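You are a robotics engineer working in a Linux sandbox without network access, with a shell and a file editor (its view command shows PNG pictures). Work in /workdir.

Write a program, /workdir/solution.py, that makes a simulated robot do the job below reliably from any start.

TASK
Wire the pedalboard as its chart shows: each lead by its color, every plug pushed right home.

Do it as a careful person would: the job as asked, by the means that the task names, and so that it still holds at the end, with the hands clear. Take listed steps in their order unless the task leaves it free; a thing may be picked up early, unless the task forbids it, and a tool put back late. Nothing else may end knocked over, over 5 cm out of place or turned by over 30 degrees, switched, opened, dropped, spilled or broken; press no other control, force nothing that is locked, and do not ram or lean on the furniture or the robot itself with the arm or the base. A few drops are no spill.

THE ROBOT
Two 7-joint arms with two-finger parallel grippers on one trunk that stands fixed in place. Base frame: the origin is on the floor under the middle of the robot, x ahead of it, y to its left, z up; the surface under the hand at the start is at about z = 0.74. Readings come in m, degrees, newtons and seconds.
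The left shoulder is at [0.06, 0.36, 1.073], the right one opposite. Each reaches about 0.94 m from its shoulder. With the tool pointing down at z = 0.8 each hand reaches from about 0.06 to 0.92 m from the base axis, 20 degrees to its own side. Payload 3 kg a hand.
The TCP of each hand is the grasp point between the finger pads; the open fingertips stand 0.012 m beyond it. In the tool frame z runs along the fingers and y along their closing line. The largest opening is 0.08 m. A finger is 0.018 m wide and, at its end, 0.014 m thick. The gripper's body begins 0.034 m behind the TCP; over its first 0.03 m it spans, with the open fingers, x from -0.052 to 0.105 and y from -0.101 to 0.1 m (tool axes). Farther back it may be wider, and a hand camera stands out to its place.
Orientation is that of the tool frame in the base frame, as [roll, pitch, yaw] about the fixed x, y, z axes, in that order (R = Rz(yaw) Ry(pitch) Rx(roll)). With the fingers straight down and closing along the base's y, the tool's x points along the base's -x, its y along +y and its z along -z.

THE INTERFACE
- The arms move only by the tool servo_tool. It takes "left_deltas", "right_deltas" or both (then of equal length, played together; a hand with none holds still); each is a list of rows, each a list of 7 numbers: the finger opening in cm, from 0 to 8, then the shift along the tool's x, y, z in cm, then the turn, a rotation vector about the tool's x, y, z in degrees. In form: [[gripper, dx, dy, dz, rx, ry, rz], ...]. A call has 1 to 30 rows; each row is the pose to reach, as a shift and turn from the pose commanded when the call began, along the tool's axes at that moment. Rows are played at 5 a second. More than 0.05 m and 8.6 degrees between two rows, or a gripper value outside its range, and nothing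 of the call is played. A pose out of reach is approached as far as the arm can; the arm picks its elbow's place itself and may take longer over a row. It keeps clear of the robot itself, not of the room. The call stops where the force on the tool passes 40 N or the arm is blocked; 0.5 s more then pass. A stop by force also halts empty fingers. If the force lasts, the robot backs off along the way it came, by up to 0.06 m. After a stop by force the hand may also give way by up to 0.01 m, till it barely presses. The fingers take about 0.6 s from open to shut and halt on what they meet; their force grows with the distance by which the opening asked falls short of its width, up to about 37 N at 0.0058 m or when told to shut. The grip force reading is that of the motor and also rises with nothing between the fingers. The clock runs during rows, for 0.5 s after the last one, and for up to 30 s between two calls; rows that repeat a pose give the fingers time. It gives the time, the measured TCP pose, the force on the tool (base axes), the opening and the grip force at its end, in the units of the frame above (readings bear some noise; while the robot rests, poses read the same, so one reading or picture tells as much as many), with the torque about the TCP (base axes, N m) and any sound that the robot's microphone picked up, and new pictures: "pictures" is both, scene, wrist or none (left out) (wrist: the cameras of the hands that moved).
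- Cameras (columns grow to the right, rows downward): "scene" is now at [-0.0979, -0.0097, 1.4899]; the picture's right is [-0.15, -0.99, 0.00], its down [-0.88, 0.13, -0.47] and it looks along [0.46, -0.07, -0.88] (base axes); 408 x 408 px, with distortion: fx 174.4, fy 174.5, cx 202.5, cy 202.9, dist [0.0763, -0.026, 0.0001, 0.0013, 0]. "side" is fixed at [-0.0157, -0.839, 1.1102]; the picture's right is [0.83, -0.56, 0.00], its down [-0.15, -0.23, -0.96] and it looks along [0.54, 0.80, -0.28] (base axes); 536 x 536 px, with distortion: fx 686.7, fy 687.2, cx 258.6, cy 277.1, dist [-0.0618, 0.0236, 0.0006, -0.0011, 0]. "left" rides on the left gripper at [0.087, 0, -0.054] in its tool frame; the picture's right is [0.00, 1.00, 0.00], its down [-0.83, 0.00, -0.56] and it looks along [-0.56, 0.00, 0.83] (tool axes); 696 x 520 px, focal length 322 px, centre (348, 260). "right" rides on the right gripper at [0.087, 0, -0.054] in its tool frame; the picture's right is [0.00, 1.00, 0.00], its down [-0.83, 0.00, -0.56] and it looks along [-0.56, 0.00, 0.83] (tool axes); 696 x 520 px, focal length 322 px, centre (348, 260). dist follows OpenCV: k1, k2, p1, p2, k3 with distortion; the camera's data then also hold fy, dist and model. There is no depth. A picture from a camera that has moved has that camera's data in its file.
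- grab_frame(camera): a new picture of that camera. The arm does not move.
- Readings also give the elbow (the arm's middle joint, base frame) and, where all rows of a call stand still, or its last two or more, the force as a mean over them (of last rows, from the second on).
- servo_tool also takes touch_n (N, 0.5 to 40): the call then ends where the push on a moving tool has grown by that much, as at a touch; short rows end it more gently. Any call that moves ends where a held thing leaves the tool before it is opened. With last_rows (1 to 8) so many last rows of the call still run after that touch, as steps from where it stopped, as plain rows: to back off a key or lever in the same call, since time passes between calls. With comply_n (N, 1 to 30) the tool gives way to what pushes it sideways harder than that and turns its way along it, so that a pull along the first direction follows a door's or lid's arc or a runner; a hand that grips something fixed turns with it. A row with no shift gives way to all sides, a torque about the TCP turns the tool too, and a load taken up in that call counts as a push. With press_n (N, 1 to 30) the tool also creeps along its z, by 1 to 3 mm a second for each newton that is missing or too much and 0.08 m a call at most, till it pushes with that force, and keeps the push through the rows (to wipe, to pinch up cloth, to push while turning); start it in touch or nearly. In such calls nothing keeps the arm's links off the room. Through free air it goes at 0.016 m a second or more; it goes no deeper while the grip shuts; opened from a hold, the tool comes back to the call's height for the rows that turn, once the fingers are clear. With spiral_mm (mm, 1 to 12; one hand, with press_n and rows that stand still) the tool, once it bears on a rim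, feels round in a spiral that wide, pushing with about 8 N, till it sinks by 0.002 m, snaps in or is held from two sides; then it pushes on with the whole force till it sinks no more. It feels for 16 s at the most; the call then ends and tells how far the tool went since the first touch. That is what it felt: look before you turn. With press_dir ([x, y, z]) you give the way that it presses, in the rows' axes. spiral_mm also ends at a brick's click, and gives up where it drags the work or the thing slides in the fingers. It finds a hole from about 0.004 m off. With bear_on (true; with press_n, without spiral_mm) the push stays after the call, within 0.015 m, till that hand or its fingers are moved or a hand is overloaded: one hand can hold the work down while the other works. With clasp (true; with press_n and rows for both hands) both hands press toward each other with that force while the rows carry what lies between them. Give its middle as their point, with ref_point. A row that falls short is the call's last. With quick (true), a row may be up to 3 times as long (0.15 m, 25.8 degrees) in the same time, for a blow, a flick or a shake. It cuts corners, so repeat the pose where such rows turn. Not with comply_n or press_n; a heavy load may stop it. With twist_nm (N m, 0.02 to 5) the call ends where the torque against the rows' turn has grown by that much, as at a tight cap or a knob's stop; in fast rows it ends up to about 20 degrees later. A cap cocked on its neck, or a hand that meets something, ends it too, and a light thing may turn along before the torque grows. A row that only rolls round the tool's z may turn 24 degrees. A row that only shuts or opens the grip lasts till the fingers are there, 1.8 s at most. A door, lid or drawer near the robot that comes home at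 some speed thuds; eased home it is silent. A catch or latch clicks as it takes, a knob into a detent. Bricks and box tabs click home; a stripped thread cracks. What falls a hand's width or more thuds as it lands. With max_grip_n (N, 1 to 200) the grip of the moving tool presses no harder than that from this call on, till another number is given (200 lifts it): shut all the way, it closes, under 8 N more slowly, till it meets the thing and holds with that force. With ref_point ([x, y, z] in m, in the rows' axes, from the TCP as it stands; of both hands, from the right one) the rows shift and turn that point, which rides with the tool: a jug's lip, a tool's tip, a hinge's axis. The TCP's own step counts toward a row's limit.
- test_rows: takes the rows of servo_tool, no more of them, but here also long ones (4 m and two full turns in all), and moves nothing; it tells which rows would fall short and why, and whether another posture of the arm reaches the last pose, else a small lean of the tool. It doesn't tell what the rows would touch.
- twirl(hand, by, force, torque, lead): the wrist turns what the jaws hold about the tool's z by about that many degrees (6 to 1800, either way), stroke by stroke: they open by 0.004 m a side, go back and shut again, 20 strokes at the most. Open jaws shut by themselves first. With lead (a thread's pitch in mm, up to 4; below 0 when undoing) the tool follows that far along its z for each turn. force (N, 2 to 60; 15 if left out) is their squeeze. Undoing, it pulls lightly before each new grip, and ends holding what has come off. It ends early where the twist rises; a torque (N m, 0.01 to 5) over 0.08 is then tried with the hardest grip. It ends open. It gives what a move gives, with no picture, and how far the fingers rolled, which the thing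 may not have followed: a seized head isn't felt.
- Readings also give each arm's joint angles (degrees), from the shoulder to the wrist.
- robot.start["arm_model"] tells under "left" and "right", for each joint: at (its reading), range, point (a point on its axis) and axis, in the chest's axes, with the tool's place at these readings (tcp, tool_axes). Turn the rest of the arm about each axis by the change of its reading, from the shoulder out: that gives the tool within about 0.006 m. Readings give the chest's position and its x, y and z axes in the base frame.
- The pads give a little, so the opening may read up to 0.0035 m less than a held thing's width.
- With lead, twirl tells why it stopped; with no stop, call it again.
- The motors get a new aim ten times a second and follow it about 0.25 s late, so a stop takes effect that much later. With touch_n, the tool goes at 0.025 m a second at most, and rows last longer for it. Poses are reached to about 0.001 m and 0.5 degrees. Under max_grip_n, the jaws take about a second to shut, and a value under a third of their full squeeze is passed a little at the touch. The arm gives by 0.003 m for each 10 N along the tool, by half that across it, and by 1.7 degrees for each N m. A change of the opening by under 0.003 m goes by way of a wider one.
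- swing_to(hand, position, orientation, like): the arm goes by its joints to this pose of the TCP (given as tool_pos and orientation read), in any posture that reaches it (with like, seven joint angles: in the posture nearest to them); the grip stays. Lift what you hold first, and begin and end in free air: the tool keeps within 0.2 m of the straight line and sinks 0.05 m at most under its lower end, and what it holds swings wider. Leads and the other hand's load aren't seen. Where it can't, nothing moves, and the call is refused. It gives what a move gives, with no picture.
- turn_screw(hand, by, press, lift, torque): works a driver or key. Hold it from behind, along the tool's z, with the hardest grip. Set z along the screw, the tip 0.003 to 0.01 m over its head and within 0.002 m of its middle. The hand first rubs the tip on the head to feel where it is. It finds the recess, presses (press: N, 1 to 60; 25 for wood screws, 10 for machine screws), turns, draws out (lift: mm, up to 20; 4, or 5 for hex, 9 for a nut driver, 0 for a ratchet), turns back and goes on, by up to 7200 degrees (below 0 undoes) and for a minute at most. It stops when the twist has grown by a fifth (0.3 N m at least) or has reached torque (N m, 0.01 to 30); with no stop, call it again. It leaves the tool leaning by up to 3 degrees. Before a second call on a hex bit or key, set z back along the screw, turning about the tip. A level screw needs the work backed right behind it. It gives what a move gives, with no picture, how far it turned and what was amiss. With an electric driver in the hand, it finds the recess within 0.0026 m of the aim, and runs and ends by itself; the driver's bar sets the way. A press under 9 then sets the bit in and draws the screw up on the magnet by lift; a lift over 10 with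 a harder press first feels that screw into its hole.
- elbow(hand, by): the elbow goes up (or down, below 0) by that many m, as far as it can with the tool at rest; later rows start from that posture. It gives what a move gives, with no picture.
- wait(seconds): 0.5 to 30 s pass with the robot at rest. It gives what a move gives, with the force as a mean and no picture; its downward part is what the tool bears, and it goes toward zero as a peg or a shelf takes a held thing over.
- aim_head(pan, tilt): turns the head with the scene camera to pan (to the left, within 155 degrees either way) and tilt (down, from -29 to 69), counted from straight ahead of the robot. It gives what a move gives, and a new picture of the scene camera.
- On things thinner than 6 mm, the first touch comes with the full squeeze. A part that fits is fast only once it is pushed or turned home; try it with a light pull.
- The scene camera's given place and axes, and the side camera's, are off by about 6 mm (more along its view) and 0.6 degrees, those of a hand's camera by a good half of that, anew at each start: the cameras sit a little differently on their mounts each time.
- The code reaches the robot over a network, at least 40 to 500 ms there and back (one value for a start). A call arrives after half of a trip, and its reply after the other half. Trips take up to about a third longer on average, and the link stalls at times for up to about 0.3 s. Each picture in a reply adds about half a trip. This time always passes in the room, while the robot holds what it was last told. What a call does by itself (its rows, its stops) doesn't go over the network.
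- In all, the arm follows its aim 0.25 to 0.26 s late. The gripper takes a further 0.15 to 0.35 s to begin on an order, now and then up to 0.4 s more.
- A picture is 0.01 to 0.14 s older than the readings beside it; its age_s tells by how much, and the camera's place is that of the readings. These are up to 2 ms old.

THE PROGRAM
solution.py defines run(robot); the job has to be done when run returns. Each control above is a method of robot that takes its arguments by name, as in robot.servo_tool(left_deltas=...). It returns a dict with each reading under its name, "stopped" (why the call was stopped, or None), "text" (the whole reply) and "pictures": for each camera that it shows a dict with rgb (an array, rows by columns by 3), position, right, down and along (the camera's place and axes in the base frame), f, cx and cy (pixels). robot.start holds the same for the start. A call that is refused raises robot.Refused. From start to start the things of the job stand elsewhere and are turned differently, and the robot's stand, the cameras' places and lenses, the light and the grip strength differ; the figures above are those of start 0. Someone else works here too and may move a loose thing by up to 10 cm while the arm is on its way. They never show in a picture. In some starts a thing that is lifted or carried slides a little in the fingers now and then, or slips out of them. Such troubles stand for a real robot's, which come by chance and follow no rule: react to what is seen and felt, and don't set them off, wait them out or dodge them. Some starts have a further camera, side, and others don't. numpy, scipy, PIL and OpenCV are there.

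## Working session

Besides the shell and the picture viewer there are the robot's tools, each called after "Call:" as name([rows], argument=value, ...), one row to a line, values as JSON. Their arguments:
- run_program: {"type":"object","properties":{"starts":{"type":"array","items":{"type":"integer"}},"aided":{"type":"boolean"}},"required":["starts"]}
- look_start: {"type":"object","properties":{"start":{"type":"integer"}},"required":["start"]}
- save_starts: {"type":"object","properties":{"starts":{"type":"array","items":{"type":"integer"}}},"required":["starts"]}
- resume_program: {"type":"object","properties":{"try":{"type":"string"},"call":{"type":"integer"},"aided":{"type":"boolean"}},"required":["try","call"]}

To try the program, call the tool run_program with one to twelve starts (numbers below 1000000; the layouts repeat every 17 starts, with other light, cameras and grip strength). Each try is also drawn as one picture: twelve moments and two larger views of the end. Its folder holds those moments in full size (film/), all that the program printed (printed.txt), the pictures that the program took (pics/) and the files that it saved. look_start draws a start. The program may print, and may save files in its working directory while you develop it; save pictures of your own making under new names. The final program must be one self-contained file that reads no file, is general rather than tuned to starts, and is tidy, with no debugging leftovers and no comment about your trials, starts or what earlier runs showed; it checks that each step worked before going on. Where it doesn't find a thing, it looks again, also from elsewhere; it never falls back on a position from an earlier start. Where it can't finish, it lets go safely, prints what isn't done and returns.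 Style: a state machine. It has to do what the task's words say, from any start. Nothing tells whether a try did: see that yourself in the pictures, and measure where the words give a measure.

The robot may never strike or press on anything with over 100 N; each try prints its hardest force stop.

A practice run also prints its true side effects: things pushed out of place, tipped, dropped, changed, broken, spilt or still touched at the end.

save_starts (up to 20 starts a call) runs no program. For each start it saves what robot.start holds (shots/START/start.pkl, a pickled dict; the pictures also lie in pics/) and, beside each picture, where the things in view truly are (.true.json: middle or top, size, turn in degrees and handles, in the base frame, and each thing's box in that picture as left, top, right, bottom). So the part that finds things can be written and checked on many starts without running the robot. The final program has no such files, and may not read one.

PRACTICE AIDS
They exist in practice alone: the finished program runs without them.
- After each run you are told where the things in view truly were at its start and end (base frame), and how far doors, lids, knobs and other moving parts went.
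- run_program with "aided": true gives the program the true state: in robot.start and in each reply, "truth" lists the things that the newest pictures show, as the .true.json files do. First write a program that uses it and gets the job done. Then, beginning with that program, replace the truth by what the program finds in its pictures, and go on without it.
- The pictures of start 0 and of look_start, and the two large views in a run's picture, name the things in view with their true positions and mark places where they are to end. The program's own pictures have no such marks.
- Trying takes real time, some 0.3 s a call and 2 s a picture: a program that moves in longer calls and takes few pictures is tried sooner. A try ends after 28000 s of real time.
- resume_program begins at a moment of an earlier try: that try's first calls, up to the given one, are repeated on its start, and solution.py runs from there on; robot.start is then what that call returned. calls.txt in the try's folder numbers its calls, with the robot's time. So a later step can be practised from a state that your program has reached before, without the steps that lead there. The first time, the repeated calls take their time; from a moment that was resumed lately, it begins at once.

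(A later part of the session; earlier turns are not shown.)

```bash
cd /workdir; cat src/o_ways.py src/p_plan.py
```

```text
# ---------------------------------------------------------------- where to carry a plug

CARRY_HEIGHT = 0.095
STIFF_LENGTH = 0.06

# How far a cable bends before it shoves its free end about: the least share of its length that it spans, and its sway.
CABLE_PLAY = {"orange": (0.97, 50.0), "green": (0.97, 50.0), "blue": (0.83, 85.0),
              "white": (0.6, 110.0), "purple": (0.6, 110.0), "red": (0.6, 110.0)}


def lead_length(colour):
    """From the middle of one plug to that of the other."""
    return CABLE_LENGTH[colour] + 2 * LEAD_SHAPE[colour].cone + LEAD_SHAPE[colour].body


def root_at(jack):
    """Where the cable leaves a plug in this jack, in the board's frame."""
    shape = JACKS[jack][2]
    return np.array([-shape.body - shape.cone, JACK_Y[jack]])


def final_bend(first, second):
    """By how much a cable turns on its way from one jack to the other."""
    return -180.0 if JACK_Y[second] > JACK_Y[first] else 180.0


def turn_left(spots, yaws, first, second):
    """The yaws, from the board's, of plugs whose cable comes from `first`, counted so that no loop is left at 0."""
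    chord = wrap(bearing(spots - root_at(first)) - 180.0)
    return chord + wrap(yaws - 180.0 - chord) - final_bend(first, second)


def arc_end(length, bends):
    """Where a cable that leaves the pedals squarely ends if it bends evenly."""
    bends = np.radians(bends)
    return -length * np.stack([np.sinc(bends / np.pi), bends / 2 * np.sinc(bends / 2 / np.pi) ** 2], -1)


def spot_costs(table, crowding, spots, yaws):
    """How hard plugs would be to pick up from these spots of the board's frame."""
    lack = spots[:, 0] + 0.07 + 0.045 * np.abs(np.sin(np.radians(yaws)))
    points = table.board.to_base(np.c_[spots, 0 * yaws])
    return table.at(crowding, points) + 5.0 * ramp(lack, -0.02, 0.06) + 20.0 * ramp(np.abs(spots[:, 1]), 0.3, 0.4)


def drag(tail, board, ways):
    """Follows a lead's other plug on its leash; `ways` hold x, y, height and yaw of the carried one.

    Gives the tail's tracks, its last yaws, the least share of the leash that was drawn out, and
    how far the cable pushed the tail instead of pulling it.
    """
    leash, (span, sway) = lead_length(tail.colour) - STIFF_LENGTH, CABLE_PLAY[tail.colour]
    spots = np.tile(board.to_board(tail.centre)[:2], (len(ways), 1))
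    pointing = np.tile(level(tail.yaw - board.yaw), (len(ways), 1))
    tracks, drawn, pushed = [spots], np.ones(len(ways)), np.zeros(len(ways))
    for leg, share in itertools.product(range(ways.shape[1] - 1), np.linspace(0.125, 1.0, 8)):
        hand = (1 - share) * ways[:, leg] + share * ways[:, leg + 1]
        anchor, back = hand[:, :2] - STIFF_LENGTH * level(hand[:, 3]), hand[:, 3] + 180.0
        distance, reach = np.linalg.norm(spots - anchor, axis=1), 0.97 * np.sqrt(leash ** 2 - hand[:, 2] ** 2)
        away = level(back + np.clip(wrap(bearing(spots - anchor) - back), -sway, sway))
        spots = anchor + np.clip(distance, span * reach, reach)[:, None] * away
        pointing = unit(pointing + np.linalg.norm(spots - tracks[-1], axis=1, keepdims=True) / 0.03 * away)
        drawn = np.minimum(drawn, np.hypot(distance, hand[:, 2]) / leash)
        pushed += np.maximum(span * reach - distance, 0.0)
        tracks.append(spots)
    return np.stack(tracks, 1), bearing(pointing), drawn, pushed


def first_ways(table, tail, start, goal, jacks):
    """Ways for a loose lead's first plug, with their costs, the best first; they differ in where they drag its tail.

    `jacks` are the jacks for this plug and for the tail.
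    """
    board, length = table.board, CABLE_LENGTH[tail.colour]
    start, goal = (np.r_[board.to_board(pose.position)[:2], CARRY_HEIGHT, pose.yaw - board.yaw] for pose in (start, goal))
    heights = [CARRY_HEIGHT, *(length * np.array([0.5, 0.7, 0.85] if length > 0.2 else []))]
    vias = grid([-0.12, -0.16, -0.2], np.arange(-0.28, 0.281, 0.04), heights, [(start[3] + goal[3]) / 2]).reshape(-1, 4)
    vias = vias[table.at(table.margin, board.to_base(vias[:, :3] * [1, 1, 0])) > 0.04]
    home = goal + [0.045, 0.0, JACK_HEIGHT - CARRY_HEIGHT, 0.0]
    ways = np.stack(np.broadcast_arrays(start, start, np.vstack([(start + goal) / 2, vias]), goal, home), 1)
    ways[:, 1, 2] = np.maximum(0.6 * ways[:, 2, 2], CARRY_HEIGHT)
    tracks, yaws, drawn, pushed = drag(tail, board, ways)
    spots, tracks = tracks[:, -1], board.to_base(np.dstack([tracks, 0 * tracks[..., :1]]))
    loops = table.at(np.max([0 * table.margin, *table.raised.values()], 0), tracks)
    turns = turn_left(spots, yaws, *jacks)
    costs = (spot_costs(table, table.crowding(tail, 0.018), spots, yaws) + 4.0 * ramp(drawn, 0.75, 0.3) + 10.0 * pushed
             + 1.0 * loops.max(1) + 2.0 * ramp(table.at(table.margin, tracks[:, 8:]).min(1), 0.02, -0.04)
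             + 3.0 * ramp(turns, 110.0, 170.0) + 3.0 * ramp(turns, -160.0, -230.0)
             + 3.0 * ramp(np.abs(wrap(yaws - bearing(spots - root_at(jacks[0])))), 60.0, 130.0)
             + 2.5 * np.linalg.norm(np.diff(ways[..., :3], axis=1), axis=-1).sum(1))
    for index in np.argsort(costs)[:25]:
        first_ways.tail = spots[index] * 1000, round(yaws[index]), "%.2f %.2f" % (drawn[index], pushed[index])  #DEV
        yield float(costs[index]), [Pose(board.to_base([x, y, height - JACK_HEIGHT]), board.yaw + yaw) for x, y, height, yaw in ways[index, 1:3]]


def u_turn(board, length, start, goal, bend):
    """A way along which a cable that is plugged in bends as an even arc. `bend` is its bend at the start."""
    shares = np.linspace(0.0, 1.0, 9)
    arc = arc_end(length, bend + shares * (goal.yaw - start.yaw))
    bulges = (arc - arc[0] - np.outer(shares, arc[-1] - arc[0])) @ board.axes[:, :2].T
    return [Pose.of(start.values + share * (goal.values - start.values)).shifted(0.7 * bulge) for share, bulge in zip(shares, bulges)]


# ---------------------------------------------------------------- choosing what to do next

SIDE = {"left": 1.0, "right": -1.0}
OTHER = {"left": "right", "right": "left"}
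TRAVEL_Z = 0.89
CARRY_Z = TABLE_Z + CARRY_HEIGHT
HOVER_Z = 0.82
FAIR_COST = 8.0


@dataclass
class Errand:
    """One plug on its way to a jack, or, if not `direct`, only to a better place on the table."""
    hand: str
    grasp: Grasp
    jack: int
    direct: bool
    lap: float = 0.0
    hold: np.ndarray = None
    origin: Pose = None
    misses: int = 0

    @property
    def plug(self):
        return self.grasp.plug


def top_view(grasp):
    """The pose that has the hand's camera right above the grasp."""
    return Pose(grasp.point + 0.07 * direction(grasp.pose.yaw), grasp.pose.yaw, -15.0).at_height(TRAVEL_Z)


def at_jack(board, jack, gap=0.0):
    return Pose(board.to_base([-0.012 - gap, JACK_Y[jack], 0.007]), board.yaw, TILTS[0])


class Planner:
    """Weighs the errands that the table allows. `failures` are the errands that went wrong so far."""

    def __init__(self, table, wiring, chains, failures):
        self.table, self.board, self.wiring, self.chains, self.failures = table, table.board, wiring, chains, failures
        for colour in wiring:
            table.find_plugs(colour, len(self.open_jacks(colour)))

    def open_jacks(self, colour):
        return [jack for jack in self.wiring[colour] if jack not in self.table.plugged]

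    def other_jack(self, colour, jack):
        return sum(self.wiring[colour]) - jack

    def setbacks(self, colour):
        return sum(failure.plug.colour == colour for failure in self.failures)

    def ranked(self, grasps):
        """The best grasp of each kind and skew, those like earlier failures at a higher cost."""
        def cost(grasp):
            return grasp.cost + 3.0 * sum(grasp.like(failure.grasp) for failure in self.failures)
        best = {}
        for grasp in sorted((replace(grasp, cost=cost(grasp)) for grasp in grasps), key=lambda grasp: grasp.cost):
            best.setdefault((grasp.kind, grasp.skew), grasp)
        return list(best.values())

    def tail_of(self, plug):
        others = [other for other in self.table.plugs[plug.colour] if not other.same_as(plug)]
        if others:
            return max(others, key=lambda other: np.linalg.norm(other.centre - plug.centre))
        return self.table.plug_at_end(plug.colour, self.table.cable_of(plug))

    def first_ways(self, plug, start, goal, jack):
        return first_ways(self.table, self.tail_of(plug), start, goal, (jack, self.other_jack(plug.colour, jack)))

    def loose(self, colour):
        return len(self.open_jacks(colour)) == 2

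    def pile(self, colour, beneath=()):
        """This lead, after the loose ones that lie on it."""
        uppers = [other for other in self.wiring if other not in (colour, *beneath)
                  and self.loose(other) and self.loose(colour) and self.table.lies_on(other, colour)]
        return [lead for upper in uppers for lead in self.pile(upper, (colour, *beneath))] + [colour]

    def lead_order(self, begun):
        """A lead that was begun comes first, then those nearest to the board; one that gives trouble waits."""
        def urgency(colour):
            nearest = min((-self.board.to_board(plug.centre)[0] for plug in self.table.plugs[colour]), default=1.0)
            return self.loose(colour), colour != begun, nearest
        order = [lead for colour in sorted(filter(self.open_jacks, self.wiring), key=urgency) for lead in self.pile(colour)]
        return sorted(dict.fromkeys(order), key=lambda colour: self.setbacks(colour) // 3)

    @remembered
    def choices(self, colour):
        """The grasps for the next plug of this lead, each with its rank and its jack, the best first."""
        table, board, jacks, choices = self.table, self.board, self.open_jacks(colour), []
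        plugs, first = table.plugs[colour], self.other_jack(colour, jacks[0])
        if len(jacks) == 1 and not plugs:
            plugs = [table.plug_at_end(colour, table.cable_from(first))]
        for plug in plugs:
            spot, yaw = board.to_board(plug.centre)[:2], wrap(plug.yaw - board.yaw)
            plug = replace(plug, yaw=board.yaw + (turn_left(spot, yaw, first, jacks[0]) if len(jacks) == 1 else yaw))
            options, cable = Grasps(plug, table), table.cable_of(plug)
            grasps = self.ranked(options.of_body() + options.of_cable(cable) + options.rakes(cable))
            for jack in jacks:
                rank = 0.0
                if len(jacks) == 2:
                    rank = next(self.first_ways(plug, Pose(plug.centre, plug.yaw), at_jack(board, jack, 0.06), jack))[0]
                dev("  ", colour, jack, plug_text(board, plug), "%.1f" % rank, grasp_text(grasps[0]) if grasps else None)  #DEV
                choices += [(rank + grasp.cost, grasp, jack) for grasp in grasps]
        return sorted(choices, key=lambda choice: choice[0])

    def errands(self, grasp, jack):
        """The errands of the hands that can do this grasp, each with what it adds to the rank."""
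        laps = [0.0, -360.0 * np.sign(grasp.pose.yaw)] if abs(grasp.pose.yaw) > 130 else [0.0]
        for hand, lap in itertools.product(HANDS, laps):
            turned = grasp.turned(lap)
            strain = self.chains[hand].strain([turned.pose, top_view(turned)])
            if strain < 1.0:
                direct = grasp.kind == "body" and not lap and self.chains[hand].strain([at_jack(self.board, jack)]) < 1.0
                detour = grasp.kind == "body" and not direct
                failed = sum(failure.hand == hand and failure.plug.same_as(grasp.plug) for failure in self.failures)
                yield 3.0 * detour + strain ** 2 + 1.0 * failed, Errand(hand, turned, jack, direct, lap)

    def best_errand(self, colour, most_cost):
        least, best = np.inf, None
        for rank, grasp, jack in self.choices(colour):
            for extra, errand in self.errands(grasp, jack) if rank + 0.2 < least and grasp.cost < most_cost else ():
                if rank + extra < least:
                    least, best = rank + extra, errand
        return best

    def next_errand(self, begun):
        """The best errand of the first lead that has a fair one, or else of the first that has any."""
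        order = self.lead_order(begun)
        dev("   order", order)  #DEV
        errands = (self.best_errand(colour, most_cost) for most_cost in (FAIR_COST, np.inf) for colour in order)
        return next(filter(None, errands), None)

    def way(self, errand, start, goal, to_jack):
        """The poses through which the held plug goes from start to goal."""
        colour, board = errand.plug.colour, self.board
        first = self.other_jack(colour, errand.jack)
        if first in self.table.plugged:
            bend = final_bend(first, errand.jack) + start.yaw - errand.lap - board.yaw
            return u_turn(board, CABLE_LENGTH[colour], start, goal, bend)
        for _, vias in self.first_ways(errand.plug, start, goal, errand.jack) if to_jack else ():
            if self.chains[errand.hand].strain(vias) < 1.0:
                dev("   via", board.to_board(vias[1].position) * 1000 + [0, 0, 46], "tail", *first_ways.tail)  #DEV
                return [*(replace(via, tilt=start.tilt) for via in vias), goal]
        return [goal]

    def resting_place(self, errand, here):
        """A pose that lays the held plug on a clear spot from which it can go to its jack; None if there is none."""
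        plug, board, ahead = errand.plug, self.board, errand.hold[0]
        first = self.other_jack(plug.colour, errand.jack)
        poses = grid(np.arange(-0.25, -0.085, 0.01), np.arange(-0.3, 0.301, 0.015), np.arange(-150.0, 151.0, 20.0)).reshape(-1, 3)
        spots, yaws = poses[:, :2], poses[:, 2]
        fingers = spots - ahead * level(yaws)
        margins = self.table.at(self.table.margin, board.to_base(poses * [1, 1, 0]))
        costs = (spot_costs(self.table, self.table.crowding(plug, 0.005), spots, yaws)
                 + 0.012 * np.maximum(np.abs(yaws) - 70, 0) + 2.0 * ramp(margins, 0.07, 0.03)
                 + 6.0 * np.linalg.norm(fingers - board.to_board(here.position)[:2], axis=1)
                 + (0.005 + 0.2 * abs(ahead)) * np.abs(yaws + board.yaw + errand.lap - here.yaw))
        for earlier in [errand, *self.failures]:
            costs += 2.0 * ramp(np.linalg.norm(spots - board.to_board(earlier.plug.centre)[:2], axis=1), 0.03, 0.01)
        if first in self.table.plugged:
            length = CABLE_LENGTH[plug.colour] + plug.shape.cone + plug.shape.body / 2
            costs += 15.0 * np.linalg.norm(spots - root_at(first) - arc_end(length, final_bend(first, errand.jack) + yaws), axis=1)
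            costs += 100.0 * (np.linalg.norm(fingers - root_at(first), axis=1) > 0.88 * (length - ahead))
        else:
            away = spots - board.to_board(self.tail_of(plug).centre)[:2]
            costs += 0.04 * np.maximum(np.abs(wrap(yaws - bearing(away))) - 20.0, 0.0)
            costs += 4.0 * ramp(np.linalg.norm(away, axis=1) / lead_length(plug.colour), 0.95, 0.6)
        for index in np.argsort(costs)[:150:2]:
            again = Pose(board.to_base([*spots[index], 0.014 - JACK_HEIGHT]), board.yaw + yaws[index], TILTS[0])
            place = replace(again.at(board.to_base([*fingers[index], 0.0])), yaw=again.yaw + errand.lap, tilt=here.tilt)
            place = place.at_height(errand.origin.position[2])
            if (clearance(board, self.table.plugged, place, 0.04) > 0.012 and self.chains[errand.hand].strain([place]) < 1.0
                    and any(chain.strain([again, at_jack(board, errand.jack)]) < 0.9 for chain in self.chains.values())):
                dev("   place", spots[index] * 1000, yaws[index], "%.1f" % costs[index])  #DEV
                return place
        return None
```

```bash
cd /workdir; cat src/m_arms.py src/n_grasps.py
```

```text
# ---------------------------------------------------------------- moving the arms

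WRIST_LENGTH = 0.21


@dataclass(frozen=True)
class Pose:
    """A pose of the tool. The yaw is not wrapped, so it tells which way the wrist has turned."""
    position: np.ndarray
    yaw: float
    tilt: float = 0.0
    roll: float = 0.0

    @property
    def axes(self):
        return tool_axes(self.yaw, self.tilt, self.roll)

    @property
    def values(self):
        return np.r_[self.position, self.yaw, self.tilt, self.roll]

    @staticmethod
    def of(values):
        return Pose(np.array(values[:3]), *values[3:])

    def at(self, position):
        return Pose(np.array(position, float), self.yaw, self.tilt, self.roll)

    def shifted(self, shift):
        return self.at(self.position + shift)

    def at_height(self, z):
        return self.at([self.position[0], self.position[1], z])


class Chain:
    """An arm's joints: which posture, with the elbow on top, puts the tool at a pose."""

    def __init__(self, model, chest, chest_axes):
        self.zero = np.radians(model["at"])
        self.limits = np.radians(np.array(model["range"]) + [6.0, -6.0])
        self.points = chest + np.array(model["point"]) @ chest_axes
        self.axes = unit(np.array(model["axis"]) @ chest_axes)
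        self.tcp = chest + np.array(model["tcp"]) @ chest_axes
        self.tool = Rotation.from_matrix((np.array(model["tool_axes"]) @ chest_axes).T).as_matrix()

    def frame(self, joints):
        position, axes = self.tcp, self.tool
        turns = Rotation.from_rotvec(self.axes * (joints - self.zero)[:, None]).as_matrix()
        for point, rotation in zip(self.points[::-1], turns[::-1]):
            position, axes = point + rotation @ (position - point), rotation @ axes
        return position, axes

    def posture(self, pose):
        """The joint angles for this pose, or None if it is out of reach."""
        out = pose.position - self.points[0]
        sense = np.sign(self.axes[0, 2])
        guess = np.radians([sense * bearing(out), 25.0, 0.0, 115.0, 0.0, 30.0, sense * (bearing(out) - pose.yaw)])
        low, high = self.limits.T
        if np.linalg.norm(out) > 0.93 or np.abs(np.clip(guess, low, high) - guess).max() > 0.9:
            return None
        axes = pose.axes

        def misses(joints):
            position, reached = self.frame(joints)
            return np.r_[100 * (position - pose.position), 20 * (reached - axes).ravel(), 0.3 * joints[2], 0.15 * joints[4]]

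        for roll in (0.0, 0.8, -0.8):
            start = np.clip(guess + [0, 0, 0, 0, roll, 0, -roll], low + 0.01, high - 0.01)
            fit = least_squares(misses, start, bounds=(low, high), max_nfev=40, xtol=1e-4, ftol=1e-4)
            if np.linalg.norm(fit.fun[:12]) < 0.2:
                return np.degrees(fit.x)
        return None

    def strain(self, poses):
        """How awkward the worst of these poses is for the arm: 1 is as much as it should take."""
        worst, other_arm = 0.0, self.points[0, :2] * [1.0, -1.0]
        for pose in poses:
            joints = self.posture(pose)
            if joints is None:
                return np.inf
            wrist = pose.position - WRIST_LENGTH * pose.axes[:, 2]
            worst = max(worst, abs(joints[2]) / 45.0, (75.0 - joints[3]) / 45.0, (joints[3] - 135.0) / 28.0, (12.0 - joints[5]) / 50.0,
                        (0.36 - np.linalg.norm(wrist[:2] - other_arm)) / 0.125)
        return worst


class Arms:
    """Moves the hands to poses in the base frame and keeps the latest readings."""

    def __init__(self, robot):
        self.robot = robot
        self.reading = robot.start
        self.heard = ""
        self.aim = {hand: self.pose(hand, 0.0) for hand in HANDS}
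        self.opening = {hand: min(self.width(hand), 0.08) for hand in HANDS}
        self.cameras = {hand: Camera(robot.start["pictures"][hand], *self.frame(hand)) for hand in HANDS}
        chest = np.array(robot.start["chest position"]), np.array(robot.start["chest axes"])
        self.chains = {hand: Chain(robot.start["arm_model"][hand], *chest) for hand in HANDS}

    def frame(self, hand):
        axes = Rotation.from_euler("xyz", self.reading[hand + "_orientation"], degrees=True).as_matrix()
        return np.array(self.reading[hand + "_tool_pos"], float), axes

    def pose(self, hand, near_yaw=None):
        position, axes = self.frame(hand)
        near_yaw = self.aim[hand].yaw if near_yaw is None else near_yaw
        yaw, roll, pitch = Rotation.from_matrix(axes @ tool_axes(0.0).T).as_euler("ZXY", degrees=True)
        return Pose(position, near_yaw + wrap(yaw - near_yaw), -pitch, roll)

    def width(self, hand):
        return self.reading[hand + "_grip_width"]

    def force(self, hand):
        return np.array(self.reading.get(hand + "_mean force", self.reading[hand + "_wrist_force"]), float)

    def view(self, hand):
        """The picture of this hand's camera from the last move, or else a new one."""
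        picture = self.reading["pictures"].get(hand) or self.robot.grab_frame(camera=hand)["pictures"][hand]
        return View(self.cameras[hand], np.asarray(picture["rgb"]), *self.frame(hand), self.width(hand))

    def rows(self, hand, poses):
        aim = self.aim[hand]
        axes = aim.axes
        return [[100 * self.opening[hand], *map(float, 100 * axes.T @ (pose.position - aim.position)),
                 *map(float, Rotation.from_matrix(axes.T @ pose.axes).as_rotvec(degrees=True))] for pose in poses]

    def path(self, start, goals, step, swing):
        """Poses in short steps through the goals."""
        poses = []
        for goal in goals:
            change = goal.values - start.values
            count = int(max(1, np.ceil(np.linalg.norm(change[:3]) / step), np.ceil(np.linalg.norm(change[3:]) / swing)))
            poses += [Pose.of(start.values + change * k / count) for k in range(1, count + 1)]
            start = goal
        return poses

    def swing(self, hand, goal):
        """Goes through free air to the goal, ending with the elbow on top."""
        like = self.chains[hand].posture(goal)
        if like is None:
            return False
        orientation = Rotation.from_matrix(goal.axes).as_euler("xyz", degrees=True)
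        try:
            self.reading = self.robot.swing_to(hand=hand, position=goal.position.tolist(),
                                               orientation=orientation.tolist(), like=like.tolist())
        except self.robot.Refused as refusal:  #DEV
            dev("   !! swing refused", hand, refusal)  #DEV
            return self.move(hand, goal)  #DEV
        except self.robot.Refused:
            return self.move(hand, goal)
        return self.note_aim(hand, [goal])

    def move(self, hand, *goals, opening=None, **options):
        if opening is not None:
            self.opening[hand] = opening
        return self.move_both({hand: goals or [self.aim[hand]]}, **options)

    def move_both(self, goals, step=0.04, swing=8.0, rest=0, look=False, **options):
        """Plays the hands' paths together. True if nothing stopped them and they arrived."""
        paths = {hand: self.path(self.aim[hand], way, step, swing) for hand, way in goals.items()}
        count = max(map(len, paths.values())) + max(rest, 2 * look)
        paths = {hand: path + path[-1:] * (count - len(path)) for hand, path in paths.items()}
        self.heard = ""
        for first in range(0, count, 30):
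            parts = {hand: path[first:first + 30] for hand, path in paths.items()}
            rows = {hand + "_deltas": self.rows(hand, part) for hand, part in parts.items()}
            pictures = "wrist" if look and first + 30 >= count else "none"
            self.reading = self.robot.servo_tool(pictures=pictures, **rows, **options)
            self.heard += str(self.reading.get("heard", ""))
            arrived = [self.note_aim(hand, part) for hand, part in parts.items()]
            if not all(arrived):
                return False
        return True

    def settle(self, hand, goal, tolerance, **options):
        """Moves to the goal and corrects by the readings till the tool is there."""
        arrived = self.move(hand, goal, rest=1, **options)
        for _ in range(3):
            miss = goal.values - self.pose(hand).values
            if not arrived or (np.linalg.norm(miss[:3]) < tolerance and np.abs(miss[3:]).max() < 0.5):
                break
            arrived = self.move(hand, Pose.of(self.aim[hand].values + miss), rest=1, **options)
        return arrived

    def relax(self, hand):
        """Gives way until the tool presses on nothing."""
        for _ in range(4):
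            if np.linalg.norm(self.force(hand)) < 3.0:
                break
            self.move(hand, self.aim[hand].shifted(0.00035 * self.force(hand)), rest=1)
        self.aim[hand] = self.pose(hand)

    def note_aim(self, hand, poses):
        """Follows the pose that the robot was last told to reach. False if it did not get there."""
        goal = poses[-1]
        if self.reading["stopped"]:
            position = self.frame(hand)[0]
            self.aim[hand] = self.pose(hand, min(poses, key=lambda p: np.linalg.norm(p.position - position)).yaw)
            return False
        pose = self.pose(hand, goal.yaw)
        miss = pose.values - goal.values
        load = np.linalg.norm(self.force(hand))
        if np.linalg.norm(miss[:3]) > 0.006 + 0.0005 * load or np.abs(miss[3:]).max() > 3.0:
            self.aim[hand] = pose
            return False
        self.aim[hand] = Pose.of(goal.values + (0.3 * miss if load < 2.0 else 0.0))
        return True



# ---------------------------------------------------------------- choosing a grasp

FINGER_TIP = 0.012
FINGER_HALF_WIDTH = 0.009
FINGER_THICKNESS = 0.014
TIPS_ABOVE = 0.001
SKEWS = (0, -12, 12, -24, 24, -34, 34, -43, 43, -51, 51, -58, 58, -64, 64)
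TILTS = (4.0, 14.0, 24.0)


@functools.lru_cache
def hand_points(opening):
    """Points on the underside of the hand and its camera, in the tool frame."""
    inner, outer = opening / 2, opening / 2 + FINGER_THICKNESS
    parts = [grid([-0.009, 0.009], [-outer, -inner, inner, outer], [FINGER_TIP, -0.008]),
             grid([-0.009, 0.009], [-outer - 0.014, outer + 0.014], [-0.026]),
             grid([-0.015, 0.015], np.linspace(-0.088, 0.088, 19), [-0.034]),
             grid([-0.022, 0.022], np.linspace(-0.102, 0.102, 21), [-0.048, -0.065]),
             grid([-0.052, -0.03], [-0.02, 0.0, 0.02], [-0.04, -0.06]),
             grid([0.092], [-0.016, 0.0, 0.016], [-0.046]),
             grid([0.114], [-0.016, 0.0, 0.016], [-0.062])]
    return np.vstack([part.reshape(-1, 3) for part in parts])


def clearance(board, plugged, pose, opening):
    """The least distance from the hand to the pedals, their knobs and the plugs in their jacks."""
    boxes = [(-0.006, 0.15, -0.285, 0.285, -0.016), (0.0, 0.13, -0.275, 0.275, PEDAL_TOP),
             (0.014, 0.13, 0.07, 0.275, KNOB_TOP), (0.014, 0.13, -0.275, -0.07, KNOB_TOP)]
    for index in plugged:
        _, y, shape = JACKS[index]
        boxes.append((-shape.body - shape.cone, 0.0, y - shape.radius, y + shape.radius, shape.radius))
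    x0, x1, y0, y1, top = np.array(boxes).T
    x, y, z = board.to_board(pose.position + hand_points(round(opening, 3)) @ pose.axes.T).T[..., None]
    gaps = np.stack([np.maximum(x0 - x, x - x1), np.maximum(y0 - y, y - y1), z - top])
    return float((np.linalg.norm(np.maximum(gaps, 0.0), axis=0) + np.minimum(gaps.max(0), 0.0)).min())


@dataclass(frozen=True)
class Grasp:
    """Where the fingers go down: round a plug's "body", its "cable" or a "seated" plug, or shut, to "rake".

    They meet the lead at `point`, so far `behind` the plug's middle; `skew` is the angle by
    which the lead runs to their left there.
    """
    kind: str
    plug: Plug
    point: np.ndarray
    pose: Pose
    opening: float
    behind: float = 0.0
    skew: float = 0.0
    cost: float = 0.0

    def like(self, other):
        return (self.kind == other.kind and np.linalg.norm(self.point - other.point) < 0.01
                and abs(wrap(self.pose.yaw - other.pose.yaw)) < 15)

    def turned(self, angle):
        return replace(self, plug=replace(self.plug, yaw=self.plug.yaw + angle), pose=replace(self.pose, yaw=self.pose.yaw + angle))


def grasp_pose(board, point, yaw, tilt, above=TIPS_ABOVE):
    """The pose that has this point well on the pads, with the fingertips at least so far above the table."""
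    pose = Pose(point, yaw, tilt)
    fingers = pose.axes[:, 2]
    table_z = board.origin[2] - JACK_HEIGHT + 0.0007
    lowest = table_z + above + FINGER_TIP * abs(fingers[2]) + FINGER_HALF_WIDTH * abs(pose.axes[2, 0])
    return pose.at(point - max(0.004, (lowest - point[2]) / abs(fingers[2])) * fingers)


def straddle(shape, behind, skew):
    """The least opening that lets the fingers down beside a lead which lies skew between them."""
    half = shape.body / 2
    spots = np.arange(-behind - 0.06, half + shape.pin, 0.001)
    radii = np.select([spots > half, spots > -half, spots > -half - shape.cone],
                      [shape.pin_radius, shape.radius, shape.cone_radius], shape.cable_radius + 0.001)
    outline = np.column_stack([np.tile(spots + behind, 2), np.r_[radii, -radii]]) @ turn("z", skew)[:2, :2].T
    return 2 * np.abs(outline[np.abs(outline[:, 0]) < FINGER_HALF_WIDTH + 0.0015, 1]).max()


class Grasps:
    """The ways to get hold of one plug, each with a cost for what may go wrong."""

    def __init__(self, plug, table):
        self.plug, self.table = plug, table
        self.obstacles = table.obstacles(plug)

    def in_the_way(self, point, yaw, opening):
        """How surely each layer of obstacles lies between the open fingers, and how surely beneath them."""
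        sides = np.arange(0.00075, opening / 2 + FINGER_THICKNESS + 0.001, 0.0015)
        spots = grid(np.r_[-sides, sides], np.arange(-0.0105, 0.011, 0.0015), [0.0])[:, :, 0]
        areas = self.table.at(self.obstacles, point + spots[..., [1, 0, 2]] @ turn("z", yaw).T).sum(1)
        inner = np.abs(spots[:, 0, 0]) < opening / 2 - 0.0005
        return ramp(areas[inner].sum(0), 2.0, 9.0), ramp(areas[~inner].sum(0), 2.0, 9.0)

    def fit(self, grasp, lean=0.0, above=TIPS_ABOVE):
        """The grasp at the least tilt that keeps the hand off the board; nothing if there is none."""
        board, plugged = self.table.board, self.table.plugged
        fits = []
        for tilt in TILTS:
            pose = grasp_pose(board, grasp.point, grasp.pose.yaw, np.clip(tilt + lean, -15.0, TILTS[-1]), above if tilt == TILTS[0] else TIPS_ABOVE)
            room = clearance(board, plugged, pose, grasp.opening)
            if room >= 0.003:
                extra = (0.03 if above == TIPS_ABOVE else 0.1) * (tilt - TILTS[0]) + 100 * max(0.0, 0.009 - room)
                fits.append(replace(grasp, pose=pose, cost=float(grasp.cost + extra)))
            if room > 0.009:
                break
        return sorted(fits, key=lambda fit: fit.cost)[:1]

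    def of_body(self):
        plug, shape = self.plug, self.plug.shape
        if not plug.score:
            return []
        top = grid(np.linspace(-0.002, 0.002, 3), np.arange(-shape.body / 2 - 0.006, shape.body / 2, 0.001), [0.0])[:, :, 0]
        covered = self.table.at(self.obstacles, plug.centre + top[..., [1, 0, 2]] @ turn("z", plug.yaw).T)[..., 1].sum()
        options = []
        for skew, shift, spare in itertools.product(SKEWS, (0.0, -0.004, 0.004), (0.007, 0.004, 0.0025)):
            behind = 0.002 + shift - 0.004 * (skew / 60) ** 2
            cost = abs(skew) / 25 + 60 * abs(shift) + 0.005 / spare - 0.7 + 5.0 * ramp(covered, 3.0, 7.0)
            opening = straddle(shape, behind, skew) + 2 * spare
            if opening > 0.08 or (options and cost > min(grasp.cost for grasp in options) + 3.5):
                continue
            point, yaw = plug.along(-behind), plug.yaw - skew
            between, beneath = self.in_the_way(point, yaw, opening)
            if max(between[0], beneath[0]) == 0:
                lying = max(between[1], beneath[1])
                cost += (1.5 if shape is AUDIO else 2.5) * lying + 6.0 * between[2] + 2.5 * beneath[2]
                grasp = Grasp("body", plug, point, Pose(point, yaw), opening, behind, skew, cost)
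                options += self.fit(grasp, plug.pitch * np.cos(np.radians(skew)), 0.0037 if lying > 0.5 else TIPS_ABOVE)
        return options

    def on_cable(self, cable):
        """For spots of the cable that lie low: how far behind the plug's middle, the point, and the way to the plug."""
        plug, board = self.plug, self.table.board
        jacks = [board.jack(index) for index, colour in self.table.plugged.items() if colour == plug.colour]
        for index in range(3, min(len(cable) - 2, 29), 2):
            yaw = plug.yaw + wrap(bearing(cable[index - 2] - cable[index + 2]) - plug.yaw)
            if all(np.linalg.norm((cable[index] - jack)[:2]) > (0.17 if plug.shape is AUDIO else 0.14) for jack in jacks):
                yield plug.shape.body / 2 + plug.shape.cone + index * TRACE_STEP, cable[index], yaw

    def of_cable(self, cable):
        plug, options = self.plug, []
        for (behind, point, yaw), skew, spare in itertools.product(self.on_cable(cable), (0, -30, 30, -51, 51), (0.006, 0.0035)):
            opening = straddle(plug.shape, behind, skew) + 2 * spare
            between, beneath = self.in_the_way(point, yaw - skew, opening)
            if opening <= 0.08 and max(*between[:2], *beneath[:2]) < 0.3:
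                cost = 3.5 + 12 * behind + abs(skew) / 25 + 0.004 / spare + 6.0 * between[2] + 2.5 * beneath[2]
                options += self.fit(Grasp("cable", plug, point, Pose(point, yaw - skew), opening, behind, skew, cost))
        return options

    def rakes(self, cable):
        board, options = self.table.board, []
        for behind, point, yaw in itertools.islice(self.on_cable(cable), 5):
            x, y, z = board.to_board(point)
            if x > -0.075 and abs(np.sin(np.radians(yaw - board.yaw))) > 0.7:
                start, ahead = board.to_base([min(x + 0.014, -0.016), y, z]), yaw + wrap(board.yaw - yaw)
                pose = grasp_pose(board, start, ahead, TILTS[-1])
                _, beneath = self.in_the_way(start, ahead, 0.0)
                if beneath[0] == 0 and clearance(board, self.table.plugged, pose, 0.0) > 0.003:
                    cost = 4.0 + 12 * behind + 2.0 * beneath[1] + 4.0 * beneath[2]
                    options.append(Grasp("rake", self.plug, point, pose, 0.0, behind, 0.0, cost))
        return options
```

```bash
cd /workdir; cat src/a_head.py | sed -n 1,110p; cat src/f_table.py; cat src/z_tail.py
```

```text
"""Wire a pedalboard as its chart shows.

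A state machine calibrates the hand cameras on the jacks, reads the chart, and then, plug by
plug, looks at the table, picks a plug up, measures how it sits in the fingers and pushes it
home. Lengths are in metres and angles in degrees.
"""
import collections
import functools
import itertools
from dataclasses import dataclass, replace

import cv2
import numpy as np
from scipy import ndimage
from scipy.optimize import least_squares
from scipy.spatial.distance import cdist
from scipy.spatial.transform import Rotation

HANDS = ("left", "right")
UP = np.array([0.0, 0.0, 1.0])
TABLE_Z = 0.74


# ---------------------------------------------------------------- the things of the job

@dataclass(frozen=True)
class PlugShape:
    """A plug along its axis: a black cone at the cable, a coloured body, a metal pin.

    `play` is how far it may seem to stand out of its jack when it is home.
    """
    body: float
    radius: float
    pin: float
    pin_radius: float
    cable_radius: float
    rounding: float
    play: float
    cone: float = 0.0109
    cone_radius: float = 0.00403


AUDIO = PlugShape(0.034, 0.0067, 0.029, 0.0032, 0.00223, 0.00135, 0.0015)
DC = PlugShape(0.027, 0.00547, 0.009, 0.00275, 0.00162, 0.0007, 0.0022)
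LEAD_SHAPE = {"orange": AUDIO, "blue": AUDIO, "green": AUDIO, "white": DC, "purple": DC, "red": DC}
CABLE_LENGTH = {"orange": 0.18, "blue": 0.31, "green": 0.18, "white": 0.30, "purple": 0.30, "red": 0.37}
HUE = {"red": 0.0, "orange": 24.0, "yellow": 47.0, "green": 125.0, "blue": 218.0, "purple": 272.0}

# The board's frame has its origin at the middle jack, x into the pedals and y to the left.
JACKS = (("fuzz in", 0.256, AUDIO), ("fuzz out", 0.194, AUDIO),
         ("tremolo in", 0.149, AUDIO), ("tremolo DC", 0.118, DC), ("tremolo out", 0.087, AUDIO),
         ("9 V", 0.038, DC), ("12 V", 0.0, DC), ("18 V", -0.038, DC),
         ("chorus in", -0.087, AUDIO), ("chorus DC", -0.118, DC), ("chorus out", -0.149, AUDIO),
         ("delay in", -0.194, AUDIO), ("delay DC", -0.225, DC), ("delay out", -0.256, AUDIO))
JACK_Y = np.array([jack[1] for jack in JACKS])
JACK_HEIGHT = 0.046
SINKS_IN = 0.0018
PEDALS = (("red", 0.225), ("yellow", 0.118), ("blue", -0.118), ("green", -0.225))
PEDAL_TOP = 0.020
KNOB_TOP = 0.036


# ---------------------------------------------------------------- geometry

def turn(axis, angle):
    cos, sin = np.cos(np.radians(angle)), np.sin(np.radians(angle))
    return np.array({"x": [[1, 0, 0], [0, cos, -sin], [0, sin, cos]],
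                     "y": [[cos, 0, sin], [0, 1, 0], [-sin, 0, cos]],
                     "z": [[cos, -sin, 0], [sin, cos, 0], [0, 0, 1]]}[axis])


def tool_axes(yaw, tilt=0.0, roll=0.0):
    """Fingers down, the camera looking towards `yaw`; tilt swings the fingers forward."""
    return turn("z", yaw) @ turn("x", roll) @ turn("y", -tilt) @ np.diag([-1.0, 1.0, -1.0])


def direction(yaw, pitch=0.0):
    yaw, pitch = np.radians(yaw), np.radians(pitch)
    return np.array([np.cos(yaw) * np.cos(pitch), np.sin(yaw) * np.cos(pitch), np.sin(pitch)])


def level(yaws):
    return np.stack([np.cos(np.radians(yaws)), np.sin(np.radians(yaws))], -1)


def bearing(vectors):
    return np.degrees(np.arctan2(vectors[..., 1], vectors[..., 0]))


def wrap(angle):
    return (angle + 180.0) % 360.0 - 180.0


def unit(vector):
    return vector / np.linalg.norm(vector, axis=-1, keepdims=True)


def remembered(method):
    """Keeps a method's results for as long as its object lives."""
    @functools.wraps(method)
    def recall(self, *arguments):
        results, key = self.__dict__.setdefault("results", {}), (method.__name__, *arguments)
        if key not in results:
            results[key] = method(self, *arguments)
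        return results[key]
    return recall


def grid(*ranges):
    """All combinations of the given values, in the last axis."""


# ---------------------------------------------------------------- what lies on the table

CELL = 0.001
MAP_X, MAP_Y = np.arange(-0.38, 0.0, CELL), np.arange(-0.48, 0.48, CELL)
TRACE_STEP = 0.005
RAISED_REACH = {1: 0.115, 2: 0.165}


class Table:
    """The loose plugs before the board, and maps of the cables, drawn in the board's frame."""

    def __init__(self, pictures):
        self.pictures = pictures
        self.board, self.plugged = pictures[0].board, pictures[0].plugged
        self.points = self.board.to_base(grid(MAP_X, MAP_Y, [0.003 - JACK_HEIGHT])[:, :, 0]).astype(np.float32)
        self.pixels = [shades.view.project(self.points).astype(np.float32) for shades in pictures]
        self.nearest = np.argmin([np.linalg.norm((self.points - shades.view.eye)[..., :2], axis=-1) - lookup(shades.view.free, pixels)
                                  for shades, pixels in zip(pictures, self.pixels)], 0).astype(np.uint8)
        self.lying = {colour: self.mosaic([shades.cable(colour) for shades in pictures]) for colour in LEAD_SHAPE}
        self.raised = self.raised_cables()
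        self.plugs = {}

    def mosaic(self, images):
        return np.choose(self.nearest, [lookup(image.astype(np.float32), pixels) for image, pixels in zip(images, self.pixels)])

    def cells(self, points):
        return (self.board.to_board(points)[..., 1::-1] - [MAP_Y[0], MAP_X[0]]) / CELL

    def at(self, chart, points):
        """The values of a map at these points."""
        cells = self.cells(points)
        return lookup(chart, cells.reshape(-1, cells.shape[-2], 2)).reshape(cells.shape[:-1] + chart.shape[2:])

    def raised_cables(self):
        """For each lead that is plugged in, where all pictures allow its cable to stand above the table."""
        ends = collections.Counter(self.plugged.values())
        raised = {colour: np.zeros_like(self.lying[colour]) for colour in ends}
        absent = {colour: [(1 - cv2.dilate(shades.cable(colour), disc(3))) * shades.view.free
                           for shades in self.pictures] for colour in ends}
        rows = MAP_X > -RAISED_REACH[2]
        for height in np.arange(0.008, 0.045, 0.004) if ends else ():
            pixels = [shades.view.project(self.points[rows] + height * UP) for shades in self.pictures]
            shown = np.max([lookup(shades.view.free, where) for shades, where in zip(self.pictures, pixels)], 0)
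            for colour, count in ends.items():
                there = shown * (1 - np.max([lookup(image, where) for image, where in zip(absent[colour], pixels)], 0))
                raised[colour][rows] = np.maximum(raised[colour][rows], there * (MAP_X[rows, None] > -RAISED_REACH[count]))
        return raised

    def margin(self):
        """How far each spot lies within the grey table top; below 0 outside it."""
        bare = self.mosaic([(shades.chroma < 0.16) * (shades.image.mean(-1) > 0.45) * shades.view.free for shades in self.pictures])
        bare = cv2.morphologyEx((bare > 0.5).astype(np.uint8), cv2.MORPH_OPEN, disc(7))
        bare[np.ix_(MAP_X > -0.17, np.abs(MAP_Y) < 0.27)] = 1
        labels, _ = ndimage.label(cv2.morphologyEx(bare, cv2.MORPH_CLOSE, np.ones((41, 41))))
        top = ndimage.binary_fill_holes(labels == labels[-1, len(MAP_Y) // 2]).astype(np.uint8)
        return CELL * (cv2.distanceTransform(top, cv2.DIST_L2, 3) - cv2.distanceTransform(1 - top, cv2.DIST_L2, 3))

    def find_plugs(self, colour, count):
        """Notes the clearest plugs of this colour on the table, `count` at the most."""
        found = merge_plugs([plug for shades in self.pictures for plug in shades.plugs(colour)]) if count else []
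        self.plugs[colour] = [plug for plug in found if self.at(self.margin, plug.centre[None])[0] > -0.025][:count]

    def trace(self, colour, start, yaw, length):
        """Follows a cable from `start`, in steps of TRACE_STEP, for as long as it shows."""
        ridge = cv2.GaussianBlur(self.lying[colour], (0, 0), 1.2)
        bends = np.arange(-40.0, 40.1, 4.0)
        points, unseen = [np.array([start[0], start[1], TABLE_Z + 0.003])], 0
        while len(points) * TRACE_STEP < length and unseen < 6:
            ways = direction(yaw + bends, 0 * bends).T
            ahead = points[-1] + np.array([0.8, 1.3, 1.8])[:, None] * TRACE_STEP * ways[:, None]
            scores = self.at(ridge, ahead).mean(1) - 0.002 * np.abs(bends)
            unseen = 0 if scores.max() > 0.25 else unseen + 1
            yaw += 0.0 if unseen else bends[scores.argmax()]
            points.append(points[-1] + TRACE_STEP * direction(yaw))
        return np.array(points[:len(points) - unseen])

    def cable_of(self, plug):
        return self.trace(plug.colour, plug.root, plug.yaw + 180.0, CABLE_LENGTH[plug.colour])

    @remembered
    def course(self, colour):
        """Points along the middle of a loose lead, a fifth of a step apart."""
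        lines = [np.vstack([plug.along(plug.shape.body / 2 - np.arange(0.0, 0.03, TRACE_STEP)), self.cable_of(plug)])
                 for plug in self.plugs[colour]]
        lines = [np.vstack([line, line[-1] + np.outer([1, 2, 3], line[-1] - line[-2])]) for line in lines]
        return np.vstack([np.zeros((0, 3))] + [line[:-1] + share * np.diff(line, axis=0) for line in lines for share in np.arange(5) / 5])

    def lies_on(self, upper, lower):
        """True if the two loose leads cross and it is the upper's colour that shows there."""
        near = cdist(self.course(upper)[:, :2], self.course(lower)[:, :2]) < 0.005
        if not near.any():
            return False
        hiding = self.at(self.lying[upper], self.course(lower)[near.any(0)]).sum()
        hidden = self.at(self.lying[lower], self.course(upper)[near.any(1)]).sum()
        return hiding > 1.3 * hidden + 1.5

    def plug_at_end(self, colour, cable):
        """A stand-in, with no score, for a plug that doesn't show: it lies where its cable ends."""
        shape = LEAD_SHAPE[colour]
        yaw = bearing(cable[-1] - cable[-4]) if len(cable) > 3 else 0.0
        return Plug(colour, cable[-1] + (shape.cone + shape.body / 2) * direction(yaw), yaw)

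    def cable_from(self, jack):
        """The cable that leaves the plug in this jack."""
        colour, shape = self.plugged[jack], JACKS[jack][2]
        root = self.board.to_base([-shape.body - shape.cone, JACK_Y[jack], 0.0])
        eye = min((shades.view.eye for shades in self.pictures), key=lambda eye: np.linalg.norm(eye - root))
        start = eye + (root - eye) * (eye[2] - TABLE_Z) / (eye[2] - root[2])
        return self.trace(colour, start, self.board.yaw + 180.0, 1.1 * CABLE_LENGTH[colour])

    def stroke(self, chart, start, end, radius, value):
        cv2.line(chart, *(tuple(map(int, np.round(self.cells(point)))) for point in (start, end)), value, int(round(2 * radius / CELL)))

    def obstacles(self, plug):
        """A map of what may be in the way of this plug, in three layers: other plugs, lying cables, raised cables."""
        solid = np.zeros_like(self.lying[plug.colour])
        for other in itertools.chain(*self.plugs.values()):
            if not other.same_as(plug):
                shape = other.shape
                self.stroke(solid, *other.along(np.array([-1, 1]) * (shape.body / 2 - 0.003)), shape.radius, 1.0)
                self.stroke(solid, other.root, other.along(shape.body / 2 + shape.pin - 0.002), shape.pin_radius, 1.0)
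        white = self.lying["white"].copy()
        self.stroke(white, plug.along(plug.shape.body / 2), plug.tip, plug.shape.pin_radius + 0.002, 0.0)
        lying, raised = (np.max([0 * solid, *(chart for colour, chart in charts.items() if colour != plug.colour)], 0)
                         for charts in ({**self.lying, "white": white}, self.raised))
        return np.dstack([solid, lying, raised])

    @remembered
    def crowding(self, plug, doubt):
        """A map of how hard it would be to pick this plug up if it came to lie within about `doubt` of each spot."""
        obstacles = cv2.dilate((cv2.blur(self.obstacles(plug), (3, 3)) > 0.5).astype(np.uint8), disc(41))
        cost = obstacles @ np.float32([5.0, 1.5, 5.0]) + 12.0 * ramp(self.margin, 0.03, 0.0)
        return cv2.GaussianBlur(cost.astype(np.float32), (0, 0), doubt / CELL)


import pickle as _pickle, sys as _sys
np.set_printoptions(precision=1, suppress=True, linewidth=200)
_LOG = []
_JOB = [None]
_view = Arms.view
def _logged(self, hand):
    v = _view(self, hand)
    f = _sys._getframe(1)
    while f.f_code.co_name.startswith('<') or f.f_code.co_name in ('shades', 'look_with_both'): f = f.f_back
    j = _JOB[0]; extra = {}
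    if j:
        e = j.errand
        extra = dict(board=None if j.board is None else (*j.board.origin, j.board.yaw), plugged=dict(j.plugged), wiring=j.wiring)
        if e: extra.update(colour=e.plug.colour, plug=(*e.plug.centre, e.plug.yaw, e.plug.pitch), jack=e.jack, hold=None if e.hold is None else tuple(e.hold), grasp=(e.grasp.kind, *e.grasp.pose.values, e.grasp.opening))
    _LOG.append(dict(hand=hand, sum=int(v.rgb.sum()), tcp=v.tcp, axes=v.axes, opening=v.opening, tag=f.f_code.co_name, time=self.reading.get('time'),
        given=(v.camera.given_place, v.camera.given_axes), error=v.camera.error, white=v.camera.white, extra=extra))
    _pickle.dump(_LOG, open('views.pkl', 'wb'))
    return v
Arms.view = _logged
_init = Job.__init__
def _new_init(self, robot):
    _init(self, robot); _JOB[0] = self; _pickle.dump(robot.start['arm_model'], open('model.pkl', 'wb'))
Job.__init__ = _new_init
def dev(*a):
    with open('log.txt', 'a') as f: print(*a, file=f)
def plug_text(board, p):
    c = board.to_board(p.centre) * 1000
    return '(d%.0f y%.0f h%.0f yaw%.0f p%.0f s%.2f)' % (-c[0], c[1], 1000 * (p.centre[2] - TABLE_Z), p.yaw - board.yaw, p.pitch, p.score)
def grasp_text(g):
    return '[%s skew%.0f tilt%.0f open%.0f behind%.0f z%.0f cost%.1f]' % (g.kind, g.skew, g.pose.tilt, 1000 * g.opening, 1000 * g.behind, 1000 * (g.pose.position[2] - TABLE_Z), g.cost)
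_move_both = Arms.move_both
def _logged_move(self, goals, **kw):
    ok = _move_both(self, goals, **kw)
    st = self.reading['stopped']
    if not ok and not (st and ('as much as was asked' in st or 'spiral_mm' in kw)):
        dev('   !! move failed in', _sys._getframe(1).f_code.co_name, _sys._getframe(2).f_code.co_name, st,
            {h: (self.pose(h).values - g[-1].values) * [1000, 1000, 1000, 1, 1, 1] for h, g in goals.items()}, {h: np.round(self.reading[h + '_joint angles']) for h in goals})
    return ok
Arms.move_both = _logged_move
def _resume(robot, run, upto=None):
    """dev: a Job with the calibration of an earlier try"""
    L = _STATE
    robot.start['pictures'] = robot.start.get('pictures') or {}
    for h in HANDS:
        if h not in robot.start['pictures']: robot.start['pictures'][h] = robot.grab_frame(camera=h)['pictures'][h]
    robot.start.setdefault('arm_model', L['arm_model'])
    j = Job(robot)
    for h in HANDS:
        c = j.arms.cameras[h]; c.given_place, c.given_axes = map(np.array, L[h]['given']); c.white = np.array(L[h]['white'], np.float32); c.correct(np.array(L[h]['error']))
    j.board = Board(*L['board']); j.jack_z = {h: j.board.origin[2] for h in HANDS}; j.wiring = L['wiring']; j.plugged = L['plugged']
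    return j
```

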